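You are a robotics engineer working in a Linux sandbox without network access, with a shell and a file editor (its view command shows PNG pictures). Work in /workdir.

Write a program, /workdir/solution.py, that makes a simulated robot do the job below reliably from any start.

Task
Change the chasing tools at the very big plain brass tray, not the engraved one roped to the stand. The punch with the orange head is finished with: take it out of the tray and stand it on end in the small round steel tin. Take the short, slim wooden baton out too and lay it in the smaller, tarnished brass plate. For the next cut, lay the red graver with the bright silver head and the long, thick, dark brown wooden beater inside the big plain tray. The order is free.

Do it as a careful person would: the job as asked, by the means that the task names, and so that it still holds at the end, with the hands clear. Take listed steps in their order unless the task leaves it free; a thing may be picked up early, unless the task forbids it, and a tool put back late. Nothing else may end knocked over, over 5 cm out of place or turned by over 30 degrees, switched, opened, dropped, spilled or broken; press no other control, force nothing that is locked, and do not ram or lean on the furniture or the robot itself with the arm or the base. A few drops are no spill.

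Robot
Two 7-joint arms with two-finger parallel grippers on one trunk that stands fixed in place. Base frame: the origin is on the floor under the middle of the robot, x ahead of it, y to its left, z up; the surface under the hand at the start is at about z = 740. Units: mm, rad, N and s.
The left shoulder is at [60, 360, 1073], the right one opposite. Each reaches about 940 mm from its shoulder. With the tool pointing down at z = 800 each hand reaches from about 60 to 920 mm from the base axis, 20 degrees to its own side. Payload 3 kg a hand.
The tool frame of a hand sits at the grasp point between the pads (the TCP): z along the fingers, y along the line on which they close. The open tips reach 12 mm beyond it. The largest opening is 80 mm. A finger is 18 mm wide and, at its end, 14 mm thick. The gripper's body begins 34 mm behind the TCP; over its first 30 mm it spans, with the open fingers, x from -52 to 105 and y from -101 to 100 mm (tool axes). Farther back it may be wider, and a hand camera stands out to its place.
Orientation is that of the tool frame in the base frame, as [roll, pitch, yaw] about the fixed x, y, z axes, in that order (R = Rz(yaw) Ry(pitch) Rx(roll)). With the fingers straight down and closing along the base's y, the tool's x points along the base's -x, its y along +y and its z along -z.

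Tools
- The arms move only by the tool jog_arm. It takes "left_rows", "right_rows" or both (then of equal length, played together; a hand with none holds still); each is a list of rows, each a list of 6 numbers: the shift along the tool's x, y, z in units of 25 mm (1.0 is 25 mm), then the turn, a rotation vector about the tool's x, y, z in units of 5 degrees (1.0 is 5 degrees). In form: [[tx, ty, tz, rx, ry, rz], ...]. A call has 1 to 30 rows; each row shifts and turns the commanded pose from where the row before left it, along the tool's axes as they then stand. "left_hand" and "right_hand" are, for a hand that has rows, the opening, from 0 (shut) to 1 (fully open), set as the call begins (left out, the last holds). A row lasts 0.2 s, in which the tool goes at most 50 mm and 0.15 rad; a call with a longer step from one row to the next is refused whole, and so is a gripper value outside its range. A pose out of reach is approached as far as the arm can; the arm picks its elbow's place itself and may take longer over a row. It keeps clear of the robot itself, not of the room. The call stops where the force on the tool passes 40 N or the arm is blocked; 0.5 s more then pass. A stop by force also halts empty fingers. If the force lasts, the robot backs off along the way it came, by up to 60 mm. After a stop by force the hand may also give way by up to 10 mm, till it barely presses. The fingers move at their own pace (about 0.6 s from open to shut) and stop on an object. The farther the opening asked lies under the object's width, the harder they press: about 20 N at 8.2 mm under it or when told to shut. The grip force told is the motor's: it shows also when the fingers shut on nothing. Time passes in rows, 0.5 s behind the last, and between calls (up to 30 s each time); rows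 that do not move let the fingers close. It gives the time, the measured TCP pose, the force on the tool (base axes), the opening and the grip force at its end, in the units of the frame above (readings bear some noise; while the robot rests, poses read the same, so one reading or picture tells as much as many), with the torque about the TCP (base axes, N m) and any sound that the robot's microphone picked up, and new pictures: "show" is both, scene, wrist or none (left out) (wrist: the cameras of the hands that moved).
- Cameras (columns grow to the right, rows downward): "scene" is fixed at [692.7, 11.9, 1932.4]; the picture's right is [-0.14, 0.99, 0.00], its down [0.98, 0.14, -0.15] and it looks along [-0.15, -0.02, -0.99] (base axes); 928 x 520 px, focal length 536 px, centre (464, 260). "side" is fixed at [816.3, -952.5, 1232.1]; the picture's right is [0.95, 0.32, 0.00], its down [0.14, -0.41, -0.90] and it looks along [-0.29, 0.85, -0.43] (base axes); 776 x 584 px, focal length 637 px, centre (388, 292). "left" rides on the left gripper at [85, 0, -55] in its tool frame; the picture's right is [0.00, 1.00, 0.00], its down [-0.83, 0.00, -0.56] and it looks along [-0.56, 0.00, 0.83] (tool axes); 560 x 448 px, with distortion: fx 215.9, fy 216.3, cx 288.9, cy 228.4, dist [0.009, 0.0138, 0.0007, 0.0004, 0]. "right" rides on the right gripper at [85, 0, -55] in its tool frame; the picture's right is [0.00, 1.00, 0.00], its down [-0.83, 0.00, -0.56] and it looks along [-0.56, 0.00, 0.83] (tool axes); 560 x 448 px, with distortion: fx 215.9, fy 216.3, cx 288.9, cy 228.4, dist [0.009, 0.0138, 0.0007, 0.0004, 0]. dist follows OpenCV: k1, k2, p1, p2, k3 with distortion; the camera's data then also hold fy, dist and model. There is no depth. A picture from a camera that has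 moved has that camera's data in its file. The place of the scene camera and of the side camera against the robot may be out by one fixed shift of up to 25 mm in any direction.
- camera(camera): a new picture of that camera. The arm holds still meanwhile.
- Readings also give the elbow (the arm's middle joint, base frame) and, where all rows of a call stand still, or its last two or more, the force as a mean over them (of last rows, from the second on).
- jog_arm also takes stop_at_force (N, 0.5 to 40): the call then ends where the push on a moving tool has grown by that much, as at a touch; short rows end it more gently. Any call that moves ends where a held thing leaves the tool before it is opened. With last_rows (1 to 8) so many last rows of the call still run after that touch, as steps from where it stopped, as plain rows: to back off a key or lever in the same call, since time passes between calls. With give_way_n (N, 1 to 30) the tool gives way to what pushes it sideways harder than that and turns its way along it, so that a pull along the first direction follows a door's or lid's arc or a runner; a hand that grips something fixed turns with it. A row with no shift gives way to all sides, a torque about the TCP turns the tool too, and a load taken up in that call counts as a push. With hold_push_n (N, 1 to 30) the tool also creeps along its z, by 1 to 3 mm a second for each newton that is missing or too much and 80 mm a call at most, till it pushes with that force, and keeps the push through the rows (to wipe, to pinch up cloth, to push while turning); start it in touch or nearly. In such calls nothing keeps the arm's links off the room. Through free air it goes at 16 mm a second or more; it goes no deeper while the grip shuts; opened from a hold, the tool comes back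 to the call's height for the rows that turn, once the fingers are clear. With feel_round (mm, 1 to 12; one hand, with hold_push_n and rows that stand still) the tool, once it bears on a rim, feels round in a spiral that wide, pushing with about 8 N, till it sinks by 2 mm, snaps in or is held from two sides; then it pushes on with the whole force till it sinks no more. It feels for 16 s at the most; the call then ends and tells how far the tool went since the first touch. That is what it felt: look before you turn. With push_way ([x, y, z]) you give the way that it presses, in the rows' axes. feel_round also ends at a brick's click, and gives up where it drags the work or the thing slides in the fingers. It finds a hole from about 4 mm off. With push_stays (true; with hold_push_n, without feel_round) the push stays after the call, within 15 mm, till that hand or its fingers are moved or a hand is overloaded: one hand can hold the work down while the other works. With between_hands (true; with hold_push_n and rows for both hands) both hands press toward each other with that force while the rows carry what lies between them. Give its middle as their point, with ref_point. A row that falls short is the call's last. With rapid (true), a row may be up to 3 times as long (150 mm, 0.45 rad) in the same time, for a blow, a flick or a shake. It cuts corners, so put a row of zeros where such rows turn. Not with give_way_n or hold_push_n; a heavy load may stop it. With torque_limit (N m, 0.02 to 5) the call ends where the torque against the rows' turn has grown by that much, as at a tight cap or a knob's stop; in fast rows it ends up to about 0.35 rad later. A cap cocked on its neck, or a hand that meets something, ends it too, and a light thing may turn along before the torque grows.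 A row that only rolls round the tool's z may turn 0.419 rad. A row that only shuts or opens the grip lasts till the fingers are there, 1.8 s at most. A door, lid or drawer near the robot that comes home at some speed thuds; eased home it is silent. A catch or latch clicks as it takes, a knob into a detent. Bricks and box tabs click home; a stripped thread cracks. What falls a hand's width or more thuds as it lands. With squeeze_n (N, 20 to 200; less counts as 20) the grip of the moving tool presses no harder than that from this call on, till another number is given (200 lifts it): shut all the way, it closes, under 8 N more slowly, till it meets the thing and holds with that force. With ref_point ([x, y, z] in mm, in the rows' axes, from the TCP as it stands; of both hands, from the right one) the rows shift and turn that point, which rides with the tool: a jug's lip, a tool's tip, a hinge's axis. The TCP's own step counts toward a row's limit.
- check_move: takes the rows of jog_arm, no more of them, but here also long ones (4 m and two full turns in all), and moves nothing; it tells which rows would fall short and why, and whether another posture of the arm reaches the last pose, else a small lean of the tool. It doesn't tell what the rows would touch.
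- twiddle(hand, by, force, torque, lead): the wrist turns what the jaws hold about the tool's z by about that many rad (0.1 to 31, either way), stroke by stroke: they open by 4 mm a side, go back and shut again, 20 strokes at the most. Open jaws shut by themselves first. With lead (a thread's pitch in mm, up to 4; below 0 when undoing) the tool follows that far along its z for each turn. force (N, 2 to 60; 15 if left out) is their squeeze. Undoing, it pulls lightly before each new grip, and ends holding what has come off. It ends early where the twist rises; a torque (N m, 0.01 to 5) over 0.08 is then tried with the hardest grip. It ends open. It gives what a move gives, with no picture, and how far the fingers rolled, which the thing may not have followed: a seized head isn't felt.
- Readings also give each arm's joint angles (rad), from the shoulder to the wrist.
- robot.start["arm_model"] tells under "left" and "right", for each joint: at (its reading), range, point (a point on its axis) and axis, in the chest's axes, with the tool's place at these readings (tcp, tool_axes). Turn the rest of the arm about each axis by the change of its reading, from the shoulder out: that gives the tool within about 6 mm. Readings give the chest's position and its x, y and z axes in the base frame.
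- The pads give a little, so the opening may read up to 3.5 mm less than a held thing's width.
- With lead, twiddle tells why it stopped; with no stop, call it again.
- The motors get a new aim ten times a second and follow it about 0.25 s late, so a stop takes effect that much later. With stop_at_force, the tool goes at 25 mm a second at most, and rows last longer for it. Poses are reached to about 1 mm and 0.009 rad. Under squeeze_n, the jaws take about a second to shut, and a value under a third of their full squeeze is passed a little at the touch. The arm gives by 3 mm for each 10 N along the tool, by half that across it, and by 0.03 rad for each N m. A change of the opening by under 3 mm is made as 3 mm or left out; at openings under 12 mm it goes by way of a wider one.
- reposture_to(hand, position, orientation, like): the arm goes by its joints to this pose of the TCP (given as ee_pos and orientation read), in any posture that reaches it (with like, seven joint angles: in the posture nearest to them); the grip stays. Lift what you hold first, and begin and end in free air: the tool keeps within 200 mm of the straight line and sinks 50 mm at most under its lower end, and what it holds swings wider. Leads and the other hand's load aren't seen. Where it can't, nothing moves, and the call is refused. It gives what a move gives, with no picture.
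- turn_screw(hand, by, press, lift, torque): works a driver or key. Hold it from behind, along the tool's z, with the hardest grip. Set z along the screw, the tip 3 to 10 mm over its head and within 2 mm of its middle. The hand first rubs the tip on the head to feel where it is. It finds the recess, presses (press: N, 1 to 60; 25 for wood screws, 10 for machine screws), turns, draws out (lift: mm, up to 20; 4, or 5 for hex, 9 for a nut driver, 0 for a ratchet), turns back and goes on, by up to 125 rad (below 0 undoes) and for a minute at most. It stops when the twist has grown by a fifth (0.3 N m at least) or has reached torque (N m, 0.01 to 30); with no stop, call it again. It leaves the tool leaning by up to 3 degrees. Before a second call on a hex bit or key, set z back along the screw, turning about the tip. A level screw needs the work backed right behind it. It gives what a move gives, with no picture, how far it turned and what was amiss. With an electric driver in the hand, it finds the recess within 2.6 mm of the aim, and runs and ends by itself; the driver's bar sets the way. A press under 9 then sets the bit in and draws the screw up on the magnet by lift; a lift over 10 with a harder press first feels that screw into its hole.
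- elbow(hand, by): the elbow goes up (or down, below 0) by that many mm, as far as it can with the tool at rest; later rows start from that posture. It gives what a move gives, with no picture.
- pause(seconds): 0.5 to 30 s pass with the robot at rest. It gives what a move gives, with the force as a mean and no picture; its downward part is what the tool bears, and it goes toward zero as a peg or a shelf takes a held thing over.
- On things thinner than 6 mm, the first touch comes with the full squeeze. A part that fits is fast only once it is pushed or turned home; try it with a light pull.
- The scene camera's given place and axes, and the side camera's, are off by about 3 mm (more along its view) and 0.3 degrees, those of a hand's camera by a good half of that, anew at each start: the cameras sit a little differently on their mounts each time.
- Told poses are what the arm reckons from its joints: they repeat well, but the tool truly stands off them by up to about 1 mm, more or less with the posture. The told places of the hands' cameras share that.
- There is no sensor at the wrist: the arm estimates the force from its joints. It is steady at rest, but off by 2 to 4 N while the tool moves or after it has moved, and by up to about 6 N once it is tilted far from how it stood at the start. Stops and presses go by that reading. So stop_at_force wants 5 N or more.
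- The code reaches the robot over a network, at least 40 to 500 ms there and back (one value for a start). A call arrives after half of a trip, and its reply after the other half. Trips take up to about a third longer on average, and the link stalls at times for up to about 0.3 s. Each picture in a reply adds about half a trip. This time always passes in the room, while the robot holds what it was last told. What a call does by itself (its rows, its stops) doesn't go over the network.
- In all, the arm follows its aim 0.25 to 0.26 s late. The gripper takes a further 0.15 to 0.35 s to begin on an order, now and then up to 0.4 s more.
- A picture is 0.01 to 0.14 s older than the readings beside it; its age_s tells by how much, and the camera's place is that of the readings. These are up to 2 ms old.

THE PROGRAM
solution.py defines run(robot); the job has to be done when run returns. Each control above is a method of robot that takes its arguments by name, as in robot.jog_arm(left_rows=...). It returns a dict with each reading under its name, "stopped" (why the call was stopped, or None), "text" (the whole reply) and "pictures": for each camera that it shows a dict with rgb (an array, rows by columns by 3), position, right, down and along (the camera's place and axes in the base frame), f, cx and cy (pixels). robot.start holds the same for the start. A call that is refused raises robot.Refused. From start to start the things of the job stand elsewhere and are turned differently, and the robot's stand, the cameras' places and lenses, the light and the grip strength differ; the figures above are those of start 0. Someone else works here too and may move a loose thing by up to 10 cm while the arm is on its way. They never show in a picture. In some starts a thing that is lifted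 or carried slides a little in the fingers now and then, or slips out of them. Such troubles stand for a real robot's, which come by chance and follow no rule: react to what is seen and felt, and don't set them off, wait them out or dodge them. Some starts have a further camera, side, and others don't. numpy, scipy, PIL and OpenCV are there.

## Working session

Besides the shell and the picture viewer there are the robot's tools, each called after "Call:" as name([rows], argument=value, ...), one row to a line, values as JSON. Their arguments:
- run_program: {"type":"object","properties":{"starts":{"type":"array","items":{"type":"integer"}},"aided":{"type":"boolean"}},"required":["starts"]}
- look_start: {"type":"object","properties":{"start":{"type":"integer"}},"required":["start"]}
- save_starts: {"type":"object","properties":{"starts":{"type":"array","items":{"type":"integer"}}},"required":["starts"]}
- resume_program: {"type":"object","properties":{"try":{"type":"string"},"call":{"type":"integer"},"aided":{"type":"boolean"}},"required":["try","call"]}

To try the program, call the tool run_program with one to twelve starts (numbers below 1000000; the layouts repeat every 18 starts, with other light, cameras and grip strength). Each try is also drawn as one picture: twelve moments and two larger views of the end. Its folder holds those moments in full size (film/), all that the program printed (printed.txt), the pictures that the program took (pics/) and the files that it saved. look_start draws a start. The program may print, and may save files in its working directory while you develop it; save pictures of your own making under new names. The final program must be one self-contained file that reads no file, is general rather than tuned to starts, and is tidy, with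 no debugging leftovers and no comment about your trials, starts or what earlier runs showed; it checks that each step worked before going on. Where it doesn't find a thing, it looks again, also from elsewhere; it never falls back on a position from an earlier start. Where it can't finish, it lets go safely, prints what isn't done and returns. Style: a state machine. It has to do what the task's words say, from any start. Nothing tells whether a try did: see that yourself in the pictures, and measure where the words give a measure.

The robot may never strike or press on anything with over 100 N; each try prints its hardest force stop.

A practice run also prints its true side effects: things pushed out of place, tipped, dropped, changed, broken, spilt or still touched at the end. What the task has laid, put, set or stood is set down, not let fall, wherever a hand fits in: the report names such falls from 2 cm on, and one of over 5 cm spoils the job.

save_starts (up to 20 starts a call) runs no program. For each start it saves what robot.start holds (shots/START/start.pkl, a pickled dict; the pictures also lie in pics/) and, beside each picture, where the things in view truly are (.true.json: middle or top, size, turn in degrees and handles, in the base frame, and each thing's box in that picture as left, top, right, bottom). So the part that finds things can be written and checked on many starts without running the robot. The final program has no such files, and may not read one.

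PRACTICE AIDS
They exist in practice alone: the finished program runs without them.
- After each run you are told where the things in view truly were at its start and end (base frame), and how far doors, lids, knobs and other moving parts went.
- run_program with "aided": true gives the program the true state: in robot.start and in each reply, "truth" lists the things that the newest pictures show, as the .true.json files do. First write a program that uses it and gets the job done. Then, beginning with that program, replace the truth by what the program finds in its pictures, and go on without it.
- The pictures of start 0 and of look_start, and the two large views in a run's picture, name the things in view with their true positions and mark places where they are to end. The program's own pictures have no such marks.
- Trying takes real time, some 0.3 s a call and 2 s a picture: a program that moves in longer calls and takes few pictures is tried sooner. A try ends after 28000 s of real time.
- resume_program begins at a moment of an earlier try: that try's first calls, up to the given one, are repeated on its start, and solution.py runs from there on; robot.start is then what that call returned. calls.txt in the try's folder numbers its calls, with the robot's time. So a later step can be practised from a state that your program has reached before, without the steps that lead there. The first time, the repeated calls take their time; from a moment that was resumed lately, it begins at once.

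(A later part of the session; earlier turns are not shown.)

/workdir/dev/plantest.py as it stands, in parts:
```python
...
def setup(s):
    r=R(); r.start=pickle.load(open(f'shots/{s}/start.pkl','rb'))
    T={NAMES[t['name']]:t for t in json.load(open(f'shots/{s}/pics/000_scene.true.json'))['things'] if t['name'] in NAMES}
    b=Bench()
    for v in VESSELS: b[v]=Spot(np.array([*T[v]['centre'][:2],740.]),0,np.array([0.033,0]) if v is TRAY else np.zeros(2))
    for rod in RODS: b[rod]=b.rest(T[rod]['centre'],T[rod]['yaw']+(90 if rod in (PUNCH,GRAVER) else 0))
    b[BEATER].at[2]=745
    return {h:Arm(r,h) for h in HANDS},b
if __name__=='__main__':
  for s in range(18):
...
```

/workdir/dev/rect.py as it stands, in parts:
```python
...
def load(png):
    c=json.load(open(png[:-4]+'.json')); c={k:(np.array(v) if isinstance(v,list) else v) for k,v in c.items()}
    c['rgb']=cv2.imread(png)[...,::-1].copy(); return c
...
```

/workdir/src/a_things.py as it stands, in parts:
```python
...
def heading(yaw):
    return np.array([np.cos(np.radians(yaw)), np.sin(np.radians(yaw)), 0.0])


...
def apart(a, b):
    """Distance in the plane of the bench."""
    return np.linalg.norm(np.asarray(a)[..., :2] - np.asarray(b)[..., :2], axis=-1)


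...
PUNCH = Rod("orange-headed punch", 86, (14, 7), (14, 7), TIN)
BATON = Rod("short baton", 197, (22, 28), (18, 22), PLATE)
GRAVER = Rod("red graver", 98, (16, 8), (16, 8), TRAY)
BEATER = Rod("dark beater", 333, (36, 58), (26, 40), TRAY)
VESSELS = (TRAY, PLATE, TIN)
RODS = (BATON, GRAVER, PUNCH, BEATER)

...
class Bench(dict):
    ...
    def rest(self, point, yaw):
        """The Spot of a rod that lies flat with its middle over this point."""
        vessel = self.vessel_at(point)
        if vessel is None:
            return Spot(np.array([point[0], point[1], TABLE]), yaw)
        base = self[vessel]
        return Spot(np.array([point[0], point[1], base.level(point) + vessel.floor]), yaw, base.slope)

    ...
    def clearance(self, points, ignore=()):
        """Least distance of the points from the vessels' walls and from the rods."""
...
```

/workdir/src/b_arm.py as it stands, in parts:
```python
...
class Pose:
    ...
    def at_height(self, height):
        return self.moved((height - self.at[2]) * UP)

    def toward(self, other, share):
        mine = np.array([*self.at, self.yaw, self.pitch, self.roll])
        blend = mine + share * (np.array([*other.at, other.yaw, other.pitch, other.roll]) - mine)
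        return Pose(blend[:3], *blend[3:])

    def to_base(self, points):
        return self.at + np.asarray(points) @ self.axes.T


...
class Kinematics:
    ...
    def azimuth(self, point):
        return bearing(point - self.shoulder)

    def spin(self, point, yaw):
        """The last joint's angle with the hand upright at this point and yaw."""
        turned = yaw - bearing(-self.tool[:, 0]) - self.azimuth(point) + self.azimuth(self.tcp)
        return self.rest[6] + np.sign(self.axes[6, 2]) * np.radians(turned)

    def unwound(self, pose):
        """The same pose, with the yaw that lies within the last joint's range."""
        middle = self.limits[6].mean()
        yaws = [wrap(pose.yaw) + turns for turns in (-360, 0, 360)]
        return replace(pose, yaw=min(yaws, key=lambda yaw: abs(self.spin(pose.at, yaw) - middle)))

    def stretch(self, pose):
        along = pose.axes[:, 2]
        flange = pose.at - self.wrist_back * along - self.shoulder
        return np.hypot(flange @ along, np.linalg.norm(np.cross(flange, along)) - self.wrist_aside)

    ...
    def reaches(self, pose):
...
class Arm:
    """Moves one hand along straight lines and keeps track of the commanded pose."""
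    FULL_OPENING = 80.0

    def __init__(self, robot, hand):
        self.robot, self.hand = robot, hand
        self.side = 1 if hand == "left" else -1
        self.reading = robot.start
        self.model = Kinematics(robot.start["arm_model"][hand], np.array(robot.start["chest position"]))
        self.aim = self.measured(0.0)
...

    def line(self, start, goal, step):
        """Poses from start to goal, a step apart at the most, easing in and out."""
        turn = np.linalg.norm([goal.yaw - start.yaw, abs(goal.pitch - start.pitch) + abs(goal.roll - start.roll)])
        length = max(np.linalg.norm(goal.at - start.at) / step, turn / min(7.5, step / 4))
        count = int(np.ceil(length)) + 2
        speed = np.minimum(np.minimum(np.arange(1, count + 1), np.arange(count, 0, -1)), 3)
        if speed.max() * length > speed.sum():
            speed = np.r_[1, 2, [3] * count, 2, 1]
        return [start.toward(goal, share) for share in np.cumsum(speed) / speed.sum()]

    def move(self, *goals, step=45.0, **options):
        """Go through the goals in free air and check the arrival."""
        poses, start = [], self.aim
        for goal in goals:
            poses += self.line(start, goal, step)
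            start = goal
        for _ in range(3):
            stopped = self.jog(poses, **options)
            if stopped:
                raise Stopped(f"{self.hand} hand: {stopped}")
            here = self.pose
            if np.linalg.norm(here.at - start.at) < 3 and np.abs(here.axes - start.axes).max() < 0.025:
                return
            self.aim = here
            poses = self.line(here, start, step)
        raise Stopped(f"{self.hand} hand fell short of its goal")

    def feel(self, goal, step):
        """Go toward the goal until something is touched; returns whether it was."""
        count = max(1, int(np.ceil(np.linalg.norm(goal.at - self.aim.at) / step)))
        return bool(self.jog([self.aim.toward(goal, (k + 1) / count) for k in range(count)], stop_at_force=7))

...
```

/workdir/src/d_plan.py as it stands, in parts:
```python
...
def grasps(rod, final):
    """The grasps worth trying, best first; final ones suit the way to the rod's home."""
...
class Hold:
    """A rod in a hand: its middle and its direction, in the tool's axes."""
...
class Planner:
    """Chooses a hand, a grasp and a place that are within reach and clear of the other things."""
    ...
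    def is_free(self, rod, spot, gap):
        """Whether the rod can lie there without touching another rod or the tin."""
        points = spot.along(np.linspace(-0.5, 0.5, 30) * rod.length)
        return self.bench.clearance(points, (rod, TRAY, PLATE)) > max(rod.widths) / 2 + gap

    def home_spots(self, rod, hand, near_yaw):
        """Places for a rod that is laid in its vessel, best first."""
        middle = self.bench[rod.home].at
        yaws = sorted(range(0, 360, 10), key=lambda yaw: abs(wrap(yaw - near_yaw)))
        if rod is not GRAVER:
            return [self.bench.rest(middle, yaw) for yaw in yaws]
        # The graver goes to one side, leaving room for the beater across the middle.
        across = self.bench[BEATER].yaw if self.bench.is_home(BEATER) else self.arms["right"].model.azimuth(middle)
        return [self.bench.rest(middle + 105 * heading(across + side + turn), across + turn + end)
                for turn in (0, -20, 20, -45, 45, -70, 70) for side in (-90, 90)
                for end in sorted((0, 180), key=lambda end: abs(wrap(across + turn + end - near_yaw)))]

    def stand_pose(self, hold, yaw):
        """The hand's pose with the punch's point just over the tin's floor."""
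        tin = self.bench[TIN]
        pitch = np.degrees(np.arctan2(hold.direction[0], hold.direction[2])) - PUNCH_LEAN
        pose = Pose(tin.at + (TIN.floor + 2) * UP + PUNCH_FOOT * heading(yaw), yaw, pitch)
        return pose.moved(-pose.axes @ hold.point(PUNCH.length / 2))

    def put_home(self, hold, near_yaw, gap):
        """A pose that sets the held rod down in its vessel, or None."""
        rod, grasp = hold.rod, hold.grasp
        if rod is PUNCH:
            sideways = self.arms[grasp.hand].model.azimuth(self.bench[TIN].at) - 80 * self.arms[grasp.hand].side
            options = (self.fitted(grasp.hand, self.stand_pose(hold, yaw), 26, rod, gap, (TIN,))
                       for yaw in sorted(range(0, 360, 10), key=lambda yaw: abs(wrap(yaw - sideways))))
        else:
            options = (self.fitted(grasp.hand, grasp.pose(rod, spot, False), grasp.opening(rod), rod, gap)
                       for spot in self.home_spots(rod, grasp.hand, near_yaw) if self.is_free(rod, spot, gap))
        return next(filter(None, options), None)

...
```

View /workdir/start0/pics/000_scene.png

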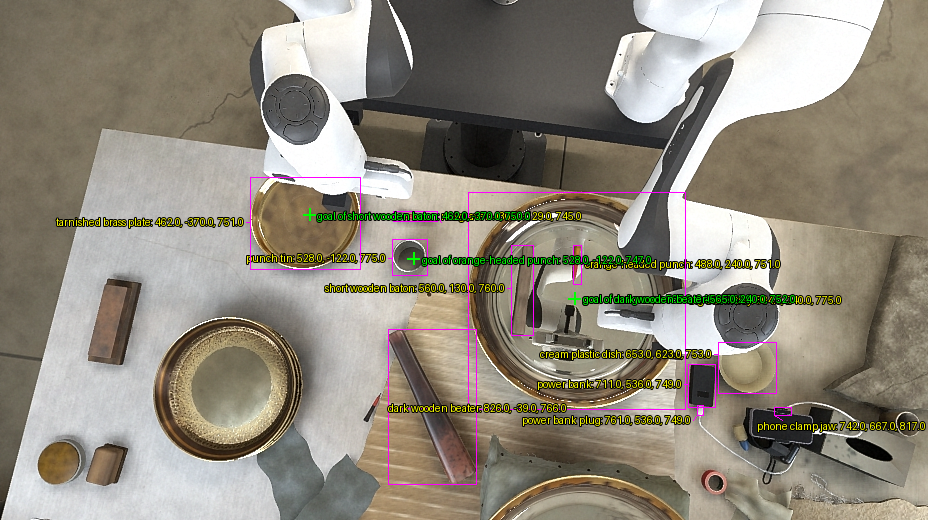

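View /workdir/start0/pics/000_side.png

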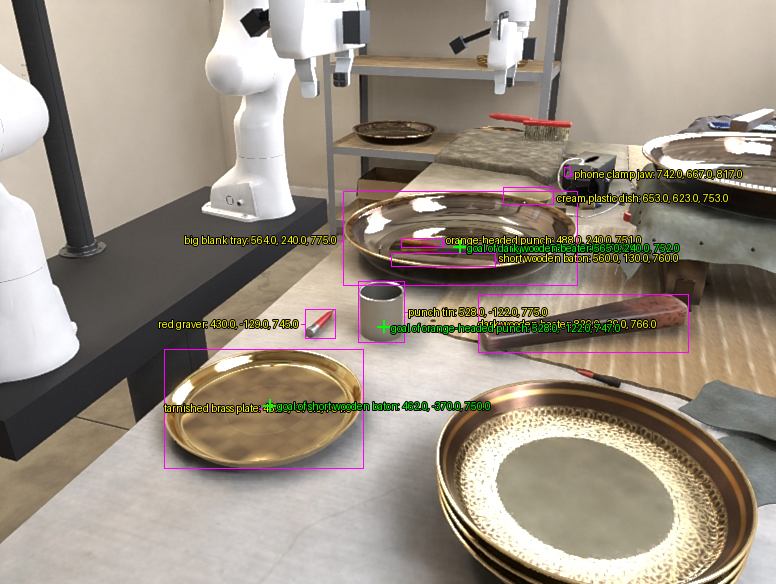

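```bash
cd /workdir; cat shots/0/pics/000_scene.true.json | head -c 3000; echo; cat runs/005_start6/printed.txt | tail -30; cat dev/base.py; python3 dev/plantest.py 2>&1 | head -100
```

```text
{"time_s": 0.0, "things": [{"name": "orange-headed punch", "centre": [488.0, 240.0, 751.0], "size": [14.0, 14.0, 86.0], "yaw": -90.0, "tilt": 89, "foot_top_z": [743.0, 759.0], "box": [573, 245, 581, 284]}, {"name": "punch tin", "centre": [528.0, -122.0, 775.0], "size": [68.0, 66.0, 70.0], "yaw": 108.0, "tilt": 0, "foot_top_z": [740.0, 810.0], "box": [392, 239, 427, 275]}, {"name": "short wooden baton", "centre": [560.0, 130.0, 760.0], "size": [197.0, 28.0, 22.0], "yaw": 0.0, "tilt": 2, "foot_top_z": [745.0, 774.0], "box": [511, 245, 533, 335]}, {"name": "tarnished brass plate", "centre": [462.0, -370.0, 751.0], "size": [243.0, 243.0, 23.0], "yaw": 159.0, "tilt": 0, "foot_top_z": [740.0, 763.0], "box": [250, 177, 360, 269]}, {"name": "red graver", "centre": [430.0, -129.0, 745.0], "size": [16.0, 16.0, 98.0], "yaw": 0.0, "tilt": 87, "foot_top_z": [735.0, 756.0], "box": [393, 211, 437, 221]}, {"name": "big blank tray", "centre": [564.0, 240.0, 775.0], "size": [460.0, 460.0, 60.0], "yaw": -90.0, "tilt": 2, "foot_top_z": [738.0, 813.0], "box": [468, 192, 685, 409]}, {"name": "dark wooden beater", "centre": [826.0, -39.0, 766.0], "size": [333.0, 60.0, 40.0], "yaw": 35.0, "tilt": 0, "foot_top_z": [746.0, 786.0], "box": [388, 329, 476, 484]}, {"name": "power bank", "centre": [711.0, 536.0, 749.0], "size": [18.0, 46.0, 85.0], "yaw": -180.0, "tilt": 90, "foot_top_z": [740.0, 758.0], "box": [688, 364, 715, 407]}, {"name": "power bank plug", "centre": [761.0, 536.0, 749.0], "size": [10.0, 6.0, 25.0], "yaw": -178.0, "tilt": 90, "foot_top_z": [744.0, 754.0], "box": [697, 405, 703, 415]}, {"name":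 "cream plastic dish", "centre": [653.0, 623.0, 753.0], "size": [122.0, 119.0, 26.0], "yaw": -90.0, "tilt": 0, "foot_top_z": [740.0, 766.0], "box": [718, 342, 776, 393]}, {"name": "phone clamp jaw", "centre": [742.0, 667.0, 817.0], "moves": "slides", "axis": [-1.0, 0.0, 0.0], "now": -0.1, "shut_open": [0.0, 18.0], "box": [774, 407, 791, 415]}]}
go right [ 450. -400. 1080.] err [ 0.2 -0.7  0.2] rot err 0.009 F [4.1, 0.7, -1.7] T [-0.13, 0.65, 0.07] w 0.0 t 2.2 None q [0.014, -0.492, -0.112, 2.539, -0.052, 1.087, -0.065]
probe 640 -250 [639.5, -251.2, 752.2] [0.9, -1.8, -0.8] stopped in row 11 (right hand): the force on the tool changed by as much as was asked; the commanded pose now lies on the row's line, as far along as the tool got 8.3
probe 438 -391 [437.4, -391.1, 760.2] [2.5, -1.0, -0.4] stopped in row 9 (right hand): the force on the tool passed its limit at 40 N (the readings are from after the stop); the commanded pose is now the measured one 14.4
probe 438 -476 [438.7, -475.4, 759.2] [0.7, -1.0, 0.9] stopped in row 9 (right hand): the force on the tool passed its limit at 40 N (the readings are from after the stop); the commanded pose is now the measured one 21.8
probe 438 -486 [438.3, -485.5, 759.4] [3.4, 0.4, 0.0] stopped in row 12 (right hand): the force on the tool changed by as much as was asked; the commanded pose now lies on the row's line, as far along as the tool got 27.6
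probe 438 -496 [439.0, -495.8, 770.9] [2.8, -0.4, 0.3] stopped in row 10 (right hand): the force on the tool changed by as much as was asked; the commanded pose now lies on the row's line, as far along as the tool got 32.9
go right [ 450. -400. 1080.] err [ 0.5 -1.3  0.1] rot err 0.007 F [2.5, -1.0, -0.9] T [0.02, 0.48, 0.16] w 0.0 t 37.6 None q [-0.81, -0.609, 0.634, 2.522, 0.382, 1.157, -0.421]
go left [514. 280. 900.] err [ 0.3  0.2 -0.4] rot err 0.006 F [0.2, 1.1, 2.3] T [-0.2, 0.14, -0.06] w 0.0 t 41.3 None q [0.051, 0.045, 0.122, 2.524, -0.01, 0.578, 1.756]
probe 514 280 [513.8, 279.5, 761.7] [-0.3, 0.7, 1.6] stopped in row 7 (left hand): the force on the tool changed by as much as was asked; the commanded pose now lies on the row's line, as far along as the tool got 45.5
probe 514 360 [515.1, 359.7, 762.1] [0.0, 0.7, 2.9] stopped in row 10 (left hand): the force on the tool changed by as much as was asked; the commanded pose now lies on the row's line, as far along as the tool got 51.1
probe 514 380 [513.4, 379.9, 761.5] [0.8, 0.2, 2.8] stopped in row 11 (left hand): the force on the tool changed by as much as was asked; the commanded pose now lies on the row's line, as far along as the tool got 56.8
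probe 514 395 [514.1, 395.2, 762.5] [-0.6, -0.3, 1.3] stopped in row 14 (left hand): the force on the tool changed by as much as was asked; the commanded pose now lies on the row's line, as far along as the tool got 63.1
probe 514 410 [513.8, 409.8, 767.5] [-0.6, -0.4, 1.7] stopped in row 15 (left hand): the force on the tool changed by as much as was asked; the commanded pose now lies on the row's line, as far along as the tool got 69.7
probe 514 425 [513.8, 425.1, 779.6] [-1.2, 0.0, 1.5] stopped in row 17 (left hand): the force on the tool changed by as much as was asked; the commanded pose now lies on the row's line, as far along as the tool got 76.4
probe 514 440 [514.9, 439.4, 807.0] [-1.2, 0.4, 1.4] stopped in row 12 (left hand): the force on the tool changed by as much as was asked; the commanded pose now lies on the row's line, as far along as the tool got 82.0
probe 514 452 [513.3, 452.1, 815.8] [0.1, 0.3, 2.5] stopped in row 10 (left hand): the force on the tool changed by as much as was asked; the commanded pose now lies on the row's line, as far along as the tool got 87.4
go left [514. 400. 900.] err [ 1.1  0.9 -0.2] rot err 0.005 F [-0.6, 0.7, -1.0] T [-0.07, 0.04, -0.09] w 0.0 t 92.1 None q [-0.209, 0.033, 0.12, 2.539, -0.007, 0.572, -0.089]
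go left [404. 240. 850.] err [ 0.2 -1.2 -0.2] rot err 0.009 F [0.6, 1.6, 0.1] T [0.0, 0.17, -0.07] w 39.9 t 94.3 None q [0.007, -0.037, 0.339, 2.838, 0.014, 0.337, 0.34]
go left [404. 240. 756.] err [-0.1  1.2  2.1] rot err 0.004 F [-0.8, -0.4, 0.8] T [-0.03, -0.09, -0.08] w 39.9 t 96.5 stopped in row 5 (left hand): the force on the tool passed its limit at 40 N (the readings are from after the stop); the commanded pose is now the measured one q [0.183, 0.333, 0.052, 2.765, -0.41, 0.044, 0.639]
grip left 0 12.9 28.5 F [-1.1, -0.3, 0.8] T [-0.05, -0.07, -0.08] [403.8, 241.0, 758.1] 99.5 None
go left [440. 240. 880.] err [ 0.4 -0.6 -0.7] rot err 0.010 F [-1.4, -0.6, -1.1] T [0.0, 0.05, -0.03] w 12.9 t 103.0 None q [-0.059, -0.056, 0.375, 2.726, 0.049, 0.476, 0.269]
    {'name': 'orange-headed punch', 'centre': [475.0, 239.0, 872.0], 'size': [14.0, 14.0, 86.0], 'yaw': -91.0, 'tilt': 88, 'foot_top_z': [864.0, 880.0]}
grip left 0.0875 12.9 29.0 F [-1.5, -0.6, -0.7] T [0.0, 0.03, -0.03] [440.4, 239.5, 879.4] 106.9 None
    {'name': 'orange-headed punch', 'centre': [475.0, 239.0, 872.0], 'size': [14.0, 14.0, 86.0], 'yaw': -91.0, 'tilt': 88, 'foot_top_z': [864.0, 880.0]}
grip left 0.125 12.9 12.2 F [-1.5, -0.6, -0.6] T [0.01, 0.04, -0.02] [440.4, 239.5, 879.2] 111.0 None
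    {'name': 'orange-headed punch', 'centre': [475.0, 239.0, 872.0], 'size': [14.0, 14.0, 86.0], 'yaw': -91.0, 'tilt': 88, 'foot_top_z': [863.0, 880.0]}
grip left 0.1625 12.9 0.1 F [-1.4, -0.5, -0.2] T [0.01, 0.05, -0.03] [440.4, 239.5, 879.1] 115.2 None
    {'name': 'orange-headed punch', 'centre': [473.0, 239.0, 753.0], 'size': [14.0, 14.0, 86.0], 'yaw': -91.0, 'tilt': 89, 'foot_top_z': [745.0, 761.0]}
import numpy as np, cv2, pickle, json, time
from scipy.spatial.transform import Rotation as Rot
np.set_printoptions(precision=2, suppress=True, linewidth=160)
def unit(v):
    v=np.asarray(v,float); return v/np.linalg.norm(v)
def pose(r,h): return np.array(r[h+'_ee_pos'],float), Rot.from_euler('xyz',r[h+'_orientation']).as_matrix()
def tool(yaw,pitch=0,roll=0):
    """yaw (deg): heading of the tool's -x; pitch>0: fingers point toward that heading"""
    R0=np.diag([-1.,1,-1])
    return Rot.from_euler('z',yaw,degrees=True).as_matrix()@Rot.from_euler('x',roll,degrees=True).as_matrix()@Rot.from_euler('y',-pitch,degrees=True).as_matrix()@R0
def rows_to(p0,R0,p1,R1,step=40,turn=0.13,n=None):
    w=Rot.from_matrix(R0.T@R1).as_rotvec()
    n=n or max(1,int(np.ceil(np.linalg.norm(p1-p0)/step)),int(np.ceil(np.linalg.norm(w)/turn)))
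    rows=[]
    for k in range(n):
        Rk=R0@Rot.from_rotvec(w*k/n).as_matrix()
        rows.append(list(Rk.T@(p1-p0)/n/25)+list(np.degrees(w)/n/5))
    return [[float(x) for x in r] for r in rows]
class B:
    def __init__(s,robot):
        s.robot=robot; s.r=robot.start; s.n=0; s.truth=robot.start.get('truth')
    def note(s,r):
        s.r=r
        if r.get('truth'): s.truth=r['truth']
        return r
    def go(s,h,p,R=None,step=40,turn=0.13,grip=None,quiet=False,**kw):
        p0,R0=pose(s.r,h); R=R0 if R is None else R; p=np.array(p,float)
        rows=rows_to(p0,R0,p,R,step,turn)
        if grip is not None: kw[h+'_hand']=grip
        for i in range(0,len(rows),30):
            r=s.note(s.robot.jog_arm(**{h+'_rows':rows[i:i+30]},**kw))
            if r['stopped']: break
        p1,R1=pose(r,h)
        if not quiet: print('go',h,p,'err',p1-p,'rot err %.3f'%np.linalg.norm(Rot.from_matrix(R.T@R1).as_rotvec()),'F',r[h+'_force'],'T',r[h+'_ft_torque'],'w',r[h+'_grip_width'],'t',r['clock'],r['stopped'],'q',r[h+'_joint angles'])
        return r
    def grip(s,h,g,n=6,**kw):
        r=s.note(s.robot.jog_arm(**{h+'_rows':[[0]*6]*n,h+'_hand':g},**kw))
        print('grip',h,g,r[h+'_grip_width'],r[h+'_finger_force'],'F',r[h+'_force'],'T',r[h+'_ft_torque'],r[h+'_ee_pos'],r['clock'],r['stopped'])
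        return r
    def pic(s,c,tag=''):
        r=s.robot.camera(camera=c)
        if r.get('truth'): s.truth=r['truth']
        return r['pictures'][c]
    def T(s,name):
        t=s.truth
        if isinstance(t,dict): t=t['things']
        for x in t:
            if x['name']==name: return x
== 0
   baton    right s   4 flip   0 p   0 r -6 sk   0 take y    0 | put [ 466.  -370.   765.1] y    0 p  0    0.2s
   graver   left  s -12 flip 180 p   0 r  0 sk -30 take y -120 | put [636.7 163.3 764.9] y -130 p  0    4.1s
   punch    right s -34 flip 180 p -35 r  0 sk   0 take y  180 | put [ 525.2 -114.3  823.5] y  110 p 45    0.1s
   beater   right s   0 flip 180 p -28 r  0 sk   0 take y  215 | put [564.  240.  774.5] y  210 p-28    0.1s
== 1
   baton    left  s   4 flip   0 p   0 r -6 sk   0 take y    0 | put [ 394.  -340.   765.1] y    0 p  0    0.1s
   graver   left  s -12 flip 180 p   0 r  0 sk -15 take y -105 | put [590.5 167.1 765. ] y -127 p  0    5.5s
   punch    right s -34 flip 180 p -35 r  0 sk   0 take y  180 | put [502.2 -93.3 823.5] y  110 p 45    0.0s
   beater   left  s  10 flip 180 p -28 r  0 sk   0 take y -145 | put [522.7 245.  775.2] y -150 p-28    0.0s
== 2
   baton    left  s   4 flip   0 p   0 r -6 sk   0 take y    0 | put [ 430.  -322.   765.1] y    0 p  0    0.1s
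   graver   right s -24 flip   0 p   0 r  0 sk -30 take y   60 | put [414.2 330.4 759.2] y   55 p  0    2.9s
   punch    left  s   2 flip   0 p   0 r  0 sk   0 take y    0 | put [487.7 248.8 761.6] y  -35 p  0  STAGE  0.3s
   punch    right s -34 flip 180 p -30 r  0 sk   0 take y  145 | put [454.9 -55.8 823.6] y  120 p 49    0.0s
   beater   left  s  10 flip 180 p -28 r  0 sk   0 take y -145 | put [522.7 295.  775.2] y -150 p-28    0.0s
== 3
   baton    right s   4 flip   0 p   0 r -6 sk   0 take y    0 | put [ 520.  -320.   765.1] y    0 p  0    0.2s
   graver   left  s -12 flip 180 p   0 r  0 sk   0 take y  -90 | put [686.1 212.8 764.9] y -130 p  0    12.2s
   punch    right s -34 flip 180 p -35 r  0 sk   0 take y  180 | put [654.2 -72.3 823.5] y  110 p 45    0.1s
   beater   right s -80 flip 180 p -28 r  0 sk   0 take y  215 | put [544.7 250.  768.9] y  210 p-28    0.2s
== 4
   baton    left  s   4 flip   0 p   0 r -6 sk   0 take y    0 | put [ 452.6 -327.2  765.1] y -250 p  0    0.1s
   graver   left  s -12 flip 180 p   0 r  0 sk   0 take y  -90 | put [639.6 216.2 765. ] y -128 p  0    5.2s
   punch    right s -34 flip 180 p -35 r  0 sk   0 take y  180 | put [510.9 -16.9 823.5] y  120 p 45    0.1s
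   beater   right s  10 flip 180 p -28 r  0 sk   0 take y  215 | put [572.7 295.  775.2] y  210 p-28    0.0s
== 5
   baton    right s   4 flip   0 p   0 r -6 sk   0 take y    0 | put [ 428.  -404.   765.1] y    0 p  0    0.1s
   graver   left  s -24 flip 180 p   0 r  0 sk -15 take y -105 | put [431.6 409.3 759.8] y -143 p  0    6.8s
   punch    right s -34 flip 180 p -35 r  0 sk   0 take y  180 | put [511.9 -22.9 823.5] y  120 p 45    0.0s
   beater   left  s  10 flip 180 p -28 r  0 sk   0 take y -145 | put [521.7 346.4 775.2] y -140 p-28    0.1s
== 6
   baton    right s   4 flip   0 p   0 r -6 sk   0 take y    0 | put [ 442.  -391.   765.1] y    0 p  0    0.1s
   graver   left  s -12 flip 180 p   0 r  0 sk -30 take y -120 | put [590.5 167.1 765. ] y -127 p  0    4.4s
   punch    right s -34 flip 180 p -35 r  0 sk   0 take y  180 | put [ 479.2 -107.3  823.5] y  110 p 45    0.0s
   beater   right s  10 flip 180 p -28 r  0 sk   0 take y  215 | put [522.7 245.  775.2] y  210 p-28    0.0s
== 7
   baton    left  s   4 flip   0 p   0 r -6 sk   0 take y    0 | put [ 493.  -267.   765.1] y    0 p  0    0.1s
   graver   left  s -12 flip 180 p   0 r  0 sk   0 take y  -90 | put [642.2 268.9 765.1] y -126 p  0    5.7s
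   punch    right s -34 flip 180 p -35 r  0 sk   0 take y  180 | put [513.9  46.1 823.5] y  120 p 45    0.1s
   beater   left  s -10 flip 180 p -28 r  0 sk   0 take y -145 | put [555.3 335.  773.8] y -150 p-28    0.1s
== 8
   baton    right s   4 flip   0 p   0 r -6 sk   0 take y    0 | put [ 478.  -351.   765.1] y    0 p  0    0.2s
   graver   left  s -12 flip 180 p   0 r  0 sk   0 take y  -90 | put [639.6 216.2 765. ] y -128 p  0    4.1s
   punch    right s -34 flip 180 p -35 r  0 sk   0 take y  180 | put [486.9 -12.9 823.5] y  120 p 45    0.1s
   beater   right s  10 flip 180 p -28 r  0 sk   0 take y  215 | put [573.8 291.7 775.2] y  190 p-28    0.1s
== 9
   baton    right s   4 flip   0 p   0 r -6 sk   0 take y    0 | put [ 482.  -411.   765.1] y    0 p  0    0.2s
   graver   left  s -24 flip 180 p   0 r  0 sk -15 take y -105 | put [464.8 381.9 759.2] y -126 p  0    5.8s
   punch    left  s   2 flip   0 p   0 r  0 sk   0 take y    0 | put [537.1 299.2 761.6] y  -36 p  0  STAGE  0.3s
   punch    right s -34 flip 180 p -35 r  0 sk  30 take y  174 | put [543.9  -1.9 823.6] y  120 p 44    0.1s
   beater   left  s   0 flip 180 p -28 r  0 sk   0 take y -145 | put [564.  340.  774.5] y -150 p-28    0.1s
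== 10
   baton    left  s   4 flip   0 p   0 r -6 sk   0 take y    0 | put [ 449.  -321.   765.1] y    0 p  0    0.0s
   graver   left  s -12 flip 180 p   0 r  0 sk   0 take y  -90 | put [644.4 321.5 765.2] y -124 p  0    6.5s
   punch    left  s -12 flip 180 p   0 r  0 sk   0 take y -180 | put [546.7 342.8 761.9] y  -34 p  0  STAGE  0.5s
   punch    left  s -34 flip 180 p -30 r  0 sk   0 take y  -34 | put [508.1  96.1 824.1] y -160 p 46    0.1s
   beater   left  s  10 flip 180 p -28 r  0 sk   0 take y -145 | put [571.7 396.4 775.2] y -140 p-28    0.1s
== 11
   baton    right s   4 flip   0 p   0 r -6 sk   0 take y    0 | put [ 476.  -382.   765.1] y    0 p  0    0.1s
   graver   left  s -12 flip 180 p   0 r  0 sk -15 take y -105 | put [639.6 216.2 765. ] y -128 p  0    3.3s
   punch    right s -34 flip 180 p -35 r  0 sk   0 take y  180 | put [518.2 -40.3 823.5] y  110 p 45    0.0s
   beater   right s -10 flip 180 p -28 r  0 sk   0 take y  215 | put [555.3 285.  773.8] y  210 p-28    0.1s
== 12
   baton    right s   4 flip   0 p   0 r -6 sk   0 take y    0 | put [ 480.  -351.   765.1] y    0 p  0    0.2s
   graver   left  s -12 flip 180 p   0 r  0 sk -30 take y -120 | put [636.7 163.3 764.9] y -130 p  0    2.9s
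   punch    right s -34 flip 180 p -35 r  0 sk   0 take y  180 | put [ 511.2 -107.3  823.5] y  110 p 45    0.1s
   beater   right s  10 flip 180 p -28 r  0 sk   0 take y  215 | put [572.7 245.  775.2] y  210 p-28    0.0s
== 13
   baton    right s   4 flip   0 p   0 r -6 sk   0 take y    0 | put [ 454.  -461.   765.1] y    0 p  0    0.2s
   graver   left  s -12 flip 180 p   0 r  0 sk   0 take y  -90 | put [639.6 216.2 765. ] y -128 p  0    5.7s
   punch    right s -34 flip 180 p -35 r  0 sk   0 take y  180 | put [ 505.6 -171.   823.5] y  100 p 45    0.1s
   beater   right s -10 flip   0 p  18 r  0 sk   0 take y   35 | put [555.3 285.  773.8] y   30 p 18    0.1s
== 14
   baton    left  s   4 flip   0 p   0 r -6 sk   0 take y    0 | put [ 511.  -264.   765.1] y    0 p  0    0.1s
   graver   left  s -35 flip 180 p   0 r  0 sk -15 take y -105 | put [509.9 377.7 759.1] y -128 p  0    2.2s
   punch    left  s   2 flip 180 p   0 r  0 sk   0 take y -180 | put [582.2 303.  761.4] y  -38 p  0  STAGE  0.4s
   punch    left  s -34 flip 180 p -35 r  0 sk   0 take y  -38 | put [547.9 -24.2 824.1] y -120 p 41    0.0s
   beater   left  s -90 flip 180 p -28 r  0 sk   0 take y -145 | put [536.1 295.  768.1] y -150 p-28    0.1s
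== 15
   baton    left  s   4 flip   0 p   0 r -6 sk   0 take y    0 | put [ 428.  -268.   765.1] y    0 p  0    0.0s
   graver   left  s -24 flip 180 p   0 r  0 sk   0 take y  -90 | put [464.8 381.9 759.2] y -126 p  0    5.3s
   punch    left  s   2 flip   0 p   0 r  0 sk   0 take y    0 | put [537.1 299.2 761.6] y  -36 p  0  STAGE  0.2s
   punch    right s -34 flip 180 p -35 r  0 sk  30 take y  174 | put [534.9  23.1 823.6] y  120 p 44    0.1s
   beater   left  s   0 flip 180 p -28 r  0 sk   0 take y -145 | put [564.  340.  774.5] y -150 p-28    0.1s
== 16
   baton    right s   4 flip   0 p   0 r -6 sk   0 take y    0 | put [ 462.  -342.   765.1] y    0 p  0    0.1s
   graver   left  s   2 flip 180 p  15 r  0 sk  15 take y  -75 | put [482.2 355.9 761.7] y -128 p 15    2.5s
   punch    left  s   2 flip   0 p   0 r  0 sk   0 take y    0 | put [535.7 250.2 761.6] y  -38 p  0  STAGE  0.2s
   punch    right s -34 flip 180 p -30 r  0 sk   0 take y  142 | put [ 506.2 -110.2  823.6] y  110 p 49    0.0s
   beater   right s  10 flip 180 p -28 r  0 sk   0 take y  215 | put [572.7 295.  775.2] y  210 p-28    0.0s
== 17
   baton    left  s   4 flip   0 p   0 r -6 sk   0 take y    0 | put [ 498.6 -296.2  765.1] y -250 p  0    0.1s
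   graver   left  s -12 flip 180 p   0 r  0 sk   0 take y  -90 | put [636.7 163.3 764.9] y -130 p  0    5.0s
   punch    right s -34 flip 180 p -35 r  0 sk   0 take y  180 | put [541.2 -60.3 823.5] y  110 p 45    0.1s
   beater   right s  10 flip 180 p -28 r  0 sk   0 take y  215 | put [572.7 245.  775.2] y  210 p-28    0.0s
```

```bash
cd /workdir; ls runs/005_start6 runs/005_start6/pics runs/004_start6/pics | head -60; cat runs/004_start6/calls.txt | head -20; cat runs/004_start6/pics/$(ls runs/004_start6/pics | grep json | tail -1); python3 - <<'E'
import pickle
s=pickle.load(open('shots/0/start.pkl','rb'))
print(s.keys()); print({k:(v if k!='rgb' else v.shape) for k,v in s['pictures']['left'].items()})
E
```

```text
runs/004_start6/pics:
000_left.json
000_left.png
000_right.json
000_right.png
000_scene.json
000_scene.png
000_side.json
000_side.png
002_scene.json
002_scene.png
010_side.json
010_side.png
013_side.json
013_side.png
016_side.json
016_side.png
021_scene.json
021_scene.png
028_side.json
028_side.png
031_side.json
031_side.png
034_side.json
034_side.png
039_scene.json
039_scene.png
046_side.json
046_side.png
049_side.json
049_side.png
052_side.json
052_side.png
057_scene.json
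057_scene.png
064_side.json
064_side.png
067_side.json
067_side.png
070_side.json
070_side.png

runs/005_start6:
calls.txt
film
film.png
pics
printed.txt
solution.py

runs/005_start6/pics:
000_left.json
000_left.png
000_right.json
000_right.png
000_scene.json
000_scene.png
000_side.json
000_side.png
064_left.json
1 2.1 s jog_arm
2 2.5 s camera
3 6.1 s jog_arm
4 8.6 s jog_arm
5 11.2 s jog_arm
6 13.3 s jog_arm
7 15.2 s pause
8 15.7 s camera
9 21.9 s pause
10 22.4 s camera
11 24.8 s jog_arm
12 25.9 s jog_arm
13 26.4 s camera
14 28.4 s jog_arm
15 30.6 s jog_arm
16 32.0 s jog_arm
17 32.5 s camera
18 34.0 s jog_arm
19 36.0 s jog_arm
20 38.5 s jog_arm
{"position": [284.8, 924.2, 1101.8], "right": [-0.9834, -0.1816, 0.0], "down": [-0.0477, 0.2582, -0.9649], "along": [0.1752, -0.9489, -0.2626], "f": 766.3, "cx": 388.0, "cy": 292.0, "age_s": 0.073}dict_keys(['stopped', 'text', 'clock', 'left_ee_pos', 'left_orientation', 'left_force', 'left_ft_torque', 'left_grip_width', 'left_finger_force', 'left_joint angles', 'left_elbow', 'right_ee_pos', 'right_orientation', 'right_force', 'right_ft_torque', 'right_grip_width', 'right_finger_force', 'right_joint angles', 'right_elbow', 'chest position', 'chest axes', 'pictures', 'arm_model'])
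{'position': array([ 538.4,  312. , 1121. ]), 'right': array([ 1.7e-03,  1.0e+00, -5.0e-04]), 'down': array([ 0.8272, -0.0011,  0.5619]), 'along': array([ 0.5619, -0.0014, -0.8272]), 'f': 215.9, 'cx': 288.9, 'cy': 228.4, 'fy': 216.3, 'dist': array([0.009 , 0.0138, 0.0007, 0.0004, 0.    ]), 'model': 'radial', 'age_s': 0.041, 'rgb': (448, 560, 3)}
```

```bash
cd /workdir; python3 - <<'E'
import re
s=open('src/a_things.py').read()
s=s.replace("RODS = (BATON, GRAVER, PUNCH, BEATER)","RODS = (BATON, PUNCH, BEATER, GRAVER)")
open('src/a_things.py','w').write(s)

s=open('src/b_arm.py').read()
old=s[s.index("    def line(self, start, goal, step):"):s.index("    def move(self")]
new='''    def arc(self, start, goal, step):
        """Poses from start to goal round the shoulder, a step apart at the most, easing in and out."""
        shoulder = self.model.shoulder
        radii = apart([start.at, goal.at], shoulder)
        azimuths = np.array([self.model.azimuth(start.at), self.model.azimuth(goal.at)])
        way = np.linalg.norm([*np.diff(radii), *np.radians(np.diff(azimuths)) * radii.max(), goal.at[2] - start.at[2]])
        turn = np.hypot(goal.yaw - start.yaw, abs(goal.pitch - start.pitch) + abs(goal.roll - start.roll))
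        count = int(np.ceil(max(way / step, turn / min(7.5, step / 4)))) + 2
        speed = np.minimum(np.minimum(np.arange(1, count + 1), np.arange(count, 0, -1)), 2)
        poses = []
        for share in np.cumsum(speed) / speed.sum():
            pose = start.toward(goal, share)
            at = shoulder + np.interp(share, (0, 1), radii) * heading(np.interp(share, (0, 1), azimuths))
            poses.append(replace(pose, at=at).at_height(pose.at[2]))
        return poses

'''
s=s.replace(old,new).replace("self.line(","self.arc(")
s=s.replace('"""Moves one hand along straight lines and keeps track of the commanded pose."""','"""Moves one hand and keeps track of the commanded pose."""')
s=s.replace('''    def feel(self, goal, step):''','''    def travel(self, goal, height, **options):
        """Go up to the height, across, and down to the goal."""
        legs = (self.aim.at_height(max(height, self.aim.at[2])), goal.at_height(max(height, goal.at[2])), goal)
        self.move(*(leg for before, leg in zip((self.aim, *legs), legs) if leg.differs(before)), **options)

    def feel(self, goal, step):''')
s=s.replace('''    def to_base(self, points):''','''    def differs(self, other, shift=0.1, turn=0.002):
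        return np.linalg.norm(self.at - other.at) > shift or np.abs(self.axes - other.axes).max() > turn

    def to_base(self, points):''')
s=s.replace("if np.linalg.norm(here.at - start.at) < 3 and np.abs(here.axes - start.axes).max() < 0.025:","if not here.differs(start, 3.0, 0.025):")
open('src/b_arm.py','w').write(s)

s=open('src/d_plan.py').read()
old=s[s.index("    def home_spots(self"):s.index("    def stand_pose")]
new='''    def home_spots(self, rod, near_yaw):
        """Free places for a rod that is laid in its vessel, best first."""
        middle = self.bench[rod.home].at
        places = [middle] if rod is not GRAVER else [middle + 100 * heading(way) for way in range(0, 360, 30)]
        turns = sorted(range(-180, 180, 10 if rod is not GRAVER else 30), key=abs)
        spots = (self.bench.rest(place, near_yaw + turn) for turn in turns for place in places)
        return [spot for spot in spots if self.is_free(rod, spot, 25)]

'''
s=s.replace(old,new)
s=s.replace("for spot in self.home_spots(rod, grasp.hand, near_yaw) if self.is_free(rod, spot, gap))","for spot in self.home_spots(rod, near_yaw))")
open('src/d_plan.py','w').write(s)
E
python3 dev/plantest.py 2>&1 | grep -v "baton" | head -100
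```

```text
== 0
   punch    right s -34 flip 180 p -35 r  0 sk   0 take y  180 | put [ 525.2 -114.3  823.5] y  110 p 45    0.1s
   beater   right s   0 flip 180 p -28 r  0 sk   0 take y  215 | put [564.  240.  774.5] y  215 p-28    0.1s
   graver   left  s -12 flip 180 p -15 r  0 sk -30 take y -120 | put [640.2 184.  766.9] y -150 p-15    0.3s
== 1
   punch    right s -34 flip 180 p -35 r  0 sk   0 take y  180 | put [502.2 -93.3 823.5] y  110 p 45    0.1s
   beater   left  s  10 flip 180 p -28 r  0 sk   0 take y -145 | put [522.2 245.7 775.2] y -145 p-28    0.0s
   graver   left  s -24 flip 180 p -15 r  0 sk   0 take y  -90 | put [579.8 178.  766.6] y -150 p-15    0.3s
== 2
   punch    right s -34 flip 180 p -35 r  0 sk   0 take y  180 | put [454.9 -55.9 823.5] y  120 p 45    0.0s
   beater   left  s  10 flip 180 p -28 r  0 sk   0 take y -145 | put [522.2 295.7 775.2] y -145 p-28    0.0s
   graver   left  s -24 flip 180 p -15 r  0 sk -15 take y -105 | put [579.8 228.  766.6] y -150 p-15    0.4s
== 3
   punch    right s -34 flip 180 p -35 r  0 sk   0 take y  180 | put [654.2 -72.3 823.5] y  110 p 45    0.1s
   beater   right s -80 flip 180 p -28 r  0 sk   0 take y  215 | put [548.5 244.1 769. ] y  215 p-28    0.2s
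   graver   left  s -12 flip 180 p   0 r  0 sk   0 take y  -90 | put [664.  191.4 764.1] y  -90 p  0    0.1s
== 4
   punch    right s -34 flip 180 p -35 r  0 sk   0 take y  180 | put [510.9 -16.9 823.5] y  120 p 45    0.1s
   beater   right s  10 flip 180 p -28 r  0 sk   0 take y  215 | put [572.2 295.7 775.2] y  215 p-28    0.1s
   graver   left  s -12 flip 180 p -15 r  0 sk   0 take y  -90 | put [640.2 234.  766.9] y -150 p-15    0.1s
== 5
   punch    right s -34 flip 180 p -35 r  0 sk   0 take y  180 | put [511.9 -22.9 823.5] y  120 p 45    0.0s
   beater   left  s  10 flip 180 p -28 r  0 sk   0 take y -145 | put [522.2 345.7 775.2] y -145 p-28    0.1s
   graver   left  s -12 flip 180 p   0 r  0 sk -30 take y -120 | put [564.  241.4 764.1] y  -90 p  0    0.2s
== 6
   punch    right s -34 flip 180 p -35 r  0 sk   0 take y  180 | put [ 479.2 -107.3  823.5] y  110 p 45    0.0s
   beater   right s  10 flip 180 p -28 r  0 sk   0 take y  215 | put [522.2 245.7 775.2] y  215 p-28    0.1s
   graver   left  s -24 flip 180 p -15 r  0 sk -15 take y -105 | put [579.8 178.  766.6] y -150 p-15    0.4s
== 7
   punch    right s -34 flip 180 p -35 r  0 sk   0 take y  180 | put [513.9  46.1 823.5] y  120 p 45    0.1s
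   beater   left  s -10 flip 180 p -28 r  0 sk   0 take y -145 | put [555.8 334.3 773.8] y -145 p-28    0.1s
   graver   left  s -12 flip 180 p   0 r  0 sk   0 take y  -90 | put [614.  241.4 764.1] y  -90 p  0    0.1s
== 8
   punch    right s -34 flip 180 p -35 r  0 sk   0 take y  180 | put [486.9 -12.9 823.5] y  120 p 45    0.1s
   beater   right s  10 flip 180 p -28 r  0 sk   0 take y  215 | put [573.7 292.6 775.2] y  195 p-28    0.1s
   graver   left  s -12 flip 180 p -15 r  0 sk   0 take y  -90 | put [524.4 370.6 763.1] y  -30 p-15    0.1s
== 9
   punch    right s -34 flip 180 p -35 r  0 sk   0 take y  180 | put [543.9  -1.9 823.5] y  120 p 45    0.1s
   beater   left  s   0 flip 180 p -28 r  0 sk   0 take y -145 | put [564.  340.  774.5] y -145 p-28    0.1s
   graver   left  s -12 flip 180 p -15 r  0 sk -15 take y -105 | put [640.2 284.  766.9] y -150 p-15    0.2s
== 10
   punch    left  s -12 flip 180 p   0 r  0 sk   0 take y -180 | put [546.7 342.8 761.9] y  -34 p  0  STAGE  0.5s
   punch    left  s -34 flip 180 p -35 r  0 sk   0 take y  -34 | put [514.6  90.8 824.2] y -100 p 41    0.0s
   beater   left  s  10 flip 180 p -28 r  0 sk   0 take y -145 | put [572.2 395.7 775.2] y -145 p-28    0.1s
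   graver   left  s -12 flip 180 p   0 r  0 sk   0 take y  -90 | put [614.  291.4 764.1] y  -90 p  0    0.2s
== 11
   punch    right s -34 flip 180 p -35 r  0 sk   0 take y  180 | put [518.2 -40.3 823.5] y  110 p 45    0.1s
   beater   right s -10 flip 180 p -28 r  0 sk   0 take y  215 | put [555.8 284.3 773.8] y  215 p-28    0.1s
   graver   left  s -12 flip 180 p -15 r  0 sk -15 take y -105 | put [640.2 234.  766.9] y -150 p-15    0.2s
== 12
   punch    right s -34 flip 180 p -35 r  0 sk   0 take y  180 | put [ 511.2 -107.3  823.5] y  110 p 45    0.1s
   beater   right s  10 flip 180 p -28 r  0 sk   0 take y  215 | put [572.2 245.7 775.2] y  215 p-28    0.1s
   graver   left  s -24 flip 180 p -15 r  0 sk -15 take y -105 | put [629.8 178.  766.6] y -150 p-15    0.4s
== 13
   punch    right s -34 flip 180 p -35 r  0 sk   0 take y  180 | put [ 505.6 -171.   823.5] y  100 p 45    0.1s
   beater   right s -10 flip   0 p  18 r  0 sk   0 take y   35 | put [555.8 284.3 773.8] y   35 p 18    0.1s
   graver   left  s -12 flip 180 p   0 r  0 sk   0 take y  -90 | put [614.  191.4 764.1] y  -90 p  0    0.1s
== 14
   punch    left  s -12 flip 180 p   0 r  0 sk   0 take y -180 | put [593.1 294.3 761.8] y  -38 p  0  STAGE  0.8s
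   punch    left  s -34 flip 180 p -35 r  0 sk   0 take y  -38 | put [547.9 -24.2 824.1] y -120 p 41    0.0s
   beater   left  s -90 flip 180 p -28 r  0 sk   0 take y -145 | put [540.3 288.4 768.3] y -145 p-28    0.2s
   graver   left  s -35 flip 180 p -15 r  0 sk -15 take y -105 | put [670.3 272.5 766.3] y -150 p-15    0.7s
== 15
   punch    right s -34 flip 180 p -35 r  0 sk   0 take y  180 | put [534.9  23.1 823.5] y  120 p 45    0.1s
   beater   left  s   0 flip 180 p -28 r  0 sk   0 take y -145 | put [564.  340.  774.5] y -145 p-28    0.1s
   graver   left  s -12 flip 180 p -15 r  0 sk   0 take y  -90 | put [640.2 284.  766.9] y -150 p-15    0.1s
== 16
   punch    right s -34 flip 180 p -35 r  0 sk   0 take y  180 | put [ 506.2 -110.3  823.5] y  110 p 45    0.1s
   beater   right s  10 flip 180 p -28 r  0 sk   0 take y  215 | put [573.1 294.2 775.2] y  205 p-28    0.1s
   graver   left  s   2 flip 180 p  15 r  0 sk  15 take y  -75 | put [565.7 191.  764.5] y -150 p 15    0.3s
== 17
   punch    right s -34 flip 180 p -35 r  0 sk   0 take y  180 | put [541.2 -60.3 823.5] y  110 p 45    0.1s
   beater   right s  10 flip 180 p -28 r  0 sk   0 take y  215 | put [572.2 245.7 775.2] y  215 p-28    0.0s
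   graver   left  s -12 flip 180 p -15 r  0 sk   0 take y  -90 | put [640.2 184.  766.9] y -150 p-15    0.1s
```

```bash
cd /workdir; cat > dev/t1.py <<'E'
exec(open('dev/plantest.py').read().split("if __name__")[0])
for s in (3,14):
    arms,b=setup(s); P=Planner(arms,b); print(s,b[BEATER].at,b[TRAY].at)
    del b[PUNCH], b[BATON]
    for hand in HANDS:
      for g in grasps(BEATER,True):
        if g.hand!=hand or g.flip!=180: continue
        m=arms[hand].model; p=m.unwound(g.pose(BEATER,b[BEATER],True))
        put=P.put_home(Hold.of(BEATER,g,b[BEATER]),35,10)
        print(hand,g.along,round(m.stretch(p)),m.reaches(p),round(np.degrees(m.spin(p.at,p.yaw))),round(b.clearance(p.to_base(HAND_BODY),(BEATER,))),put and (put.at,put.yaw))
print(arms['right'].model.limits)
E
python3 dev/t1.py
```

```text
3 [876.  11. 745.] [614. 290. 740.]
left 10 771 False -123 46 (array([622.2, 295.7, 775.2]), -145.0)
left 0 766 False -123 46 (array([614. , 290. , 774.5]), -145.0)
left -10 762 False -122 46 (array([605.8, 284.3, 773.8]), -145.0)
left -20 758 False -122 46 (array([597.6, 278.5, 773.1]), -145.0)
left -30 753 False -121 46 (array([589.4, 272.8, 772.4]), -145.0)
left -40 749 False -121 46 (array([581.2, 267.1, 771.7]), -145.0)
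left -50 745 False -120 46 (array([573. , 261.3, 771. ]), -145.0)
left -60 741 False -119 47 (array([564.9, 255.6, 770.4]), -145.0)
left -70 738 False -119 47 (array([556.7, 249.8, 769.7]), -145.0)
left -80 734 False -118 39 (array([548.5, 244.1, 769. ]), -145.0)
left -90 730 False -118 31 (array([540.3, 238.4, 768.3]), -145.0)
right 10 750 False -190 46 None
right 0 741 False -190 46 None
right -10 731 False -191 46 None
right -20 722 False -191 46 None
right -30 712 False -191 46 None
right -40 703 False -191 46 (array([581.2, 267.1, 771.7]), 215.0)
right -50 693 False -191 46 (array([573. , 261.3, 771. ]), 215.0)
right -60 684 False -191 47 (array([564.9, 255.6, 770.4]), 215.0)
right -70 675 False -191 47 (array([556.7, 249.8, 769.7]), 215.0)
right -80 665 True -191 39 (array([548.5, 244.1, 769. ]), 215.0)
right -90 656 True -192 31 (array([540.3, 238.4, 768.3]), 215.0)
14 [876.  61. 745.] [614. 340. 740.]
left 10 749 False -126 46 (array([622.2, 345.7, 775.2]), -145.0)
left 0 744 False -125 46 (array([614. , 340. , 774.5]), -145.0)
left -10 739 False -124 46 (array([605.8, 334.3, 773.8]), -145.0)
left -20 735 False -124 46 (array([597.6, 328.5, 773.1]), -145.0)
left -30 730 False -123 46 (array([589.4, 322.8, 772.4]), -145.0)
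left -40 725 False -123 46 (array([581.2, 317.1, 771.7]), -145.0)
left -50 721 False -122 46 (array([573. , 311.3, 771. ]), -145.0)
left -60 717 False -122 47 (array([564.9, 305.6, 770.4]), -145.0)
left -70 712 False -121 47 (array([556.7, 299.8, 769.7]), -145.0)
left -80 708 False -120 48 (array([548.5, 294.1, 769. ]), -145.0)
left -90 704 True -120 49 (array([540.3, 288.4, 768.3]), -145.0)
right 10 771 False -187 46 None
right 0 761 False -187 46 None
right -10 752 False -187 46 None
right -20 742 False -187 46 None
right -30 732 False -187 46 None
right -40 723 False -187 46 None
right -50 713 False -187 46 None
right -60 704 False -187 47 None
right -70 694 False -187 47 None
right -80 685 False -187 48 None
right -90 675 False -187 49 (array([540.3, 288.4, 768.3]), 215.0)
[[-2.9  2.9]
 [-1.7  1.7]
 [-2.9  2.9]
 [ 0.1  3. ]
 [-2.9  2.9]
 [-0.6  3.1]
 [-3.6  2.1]]
```

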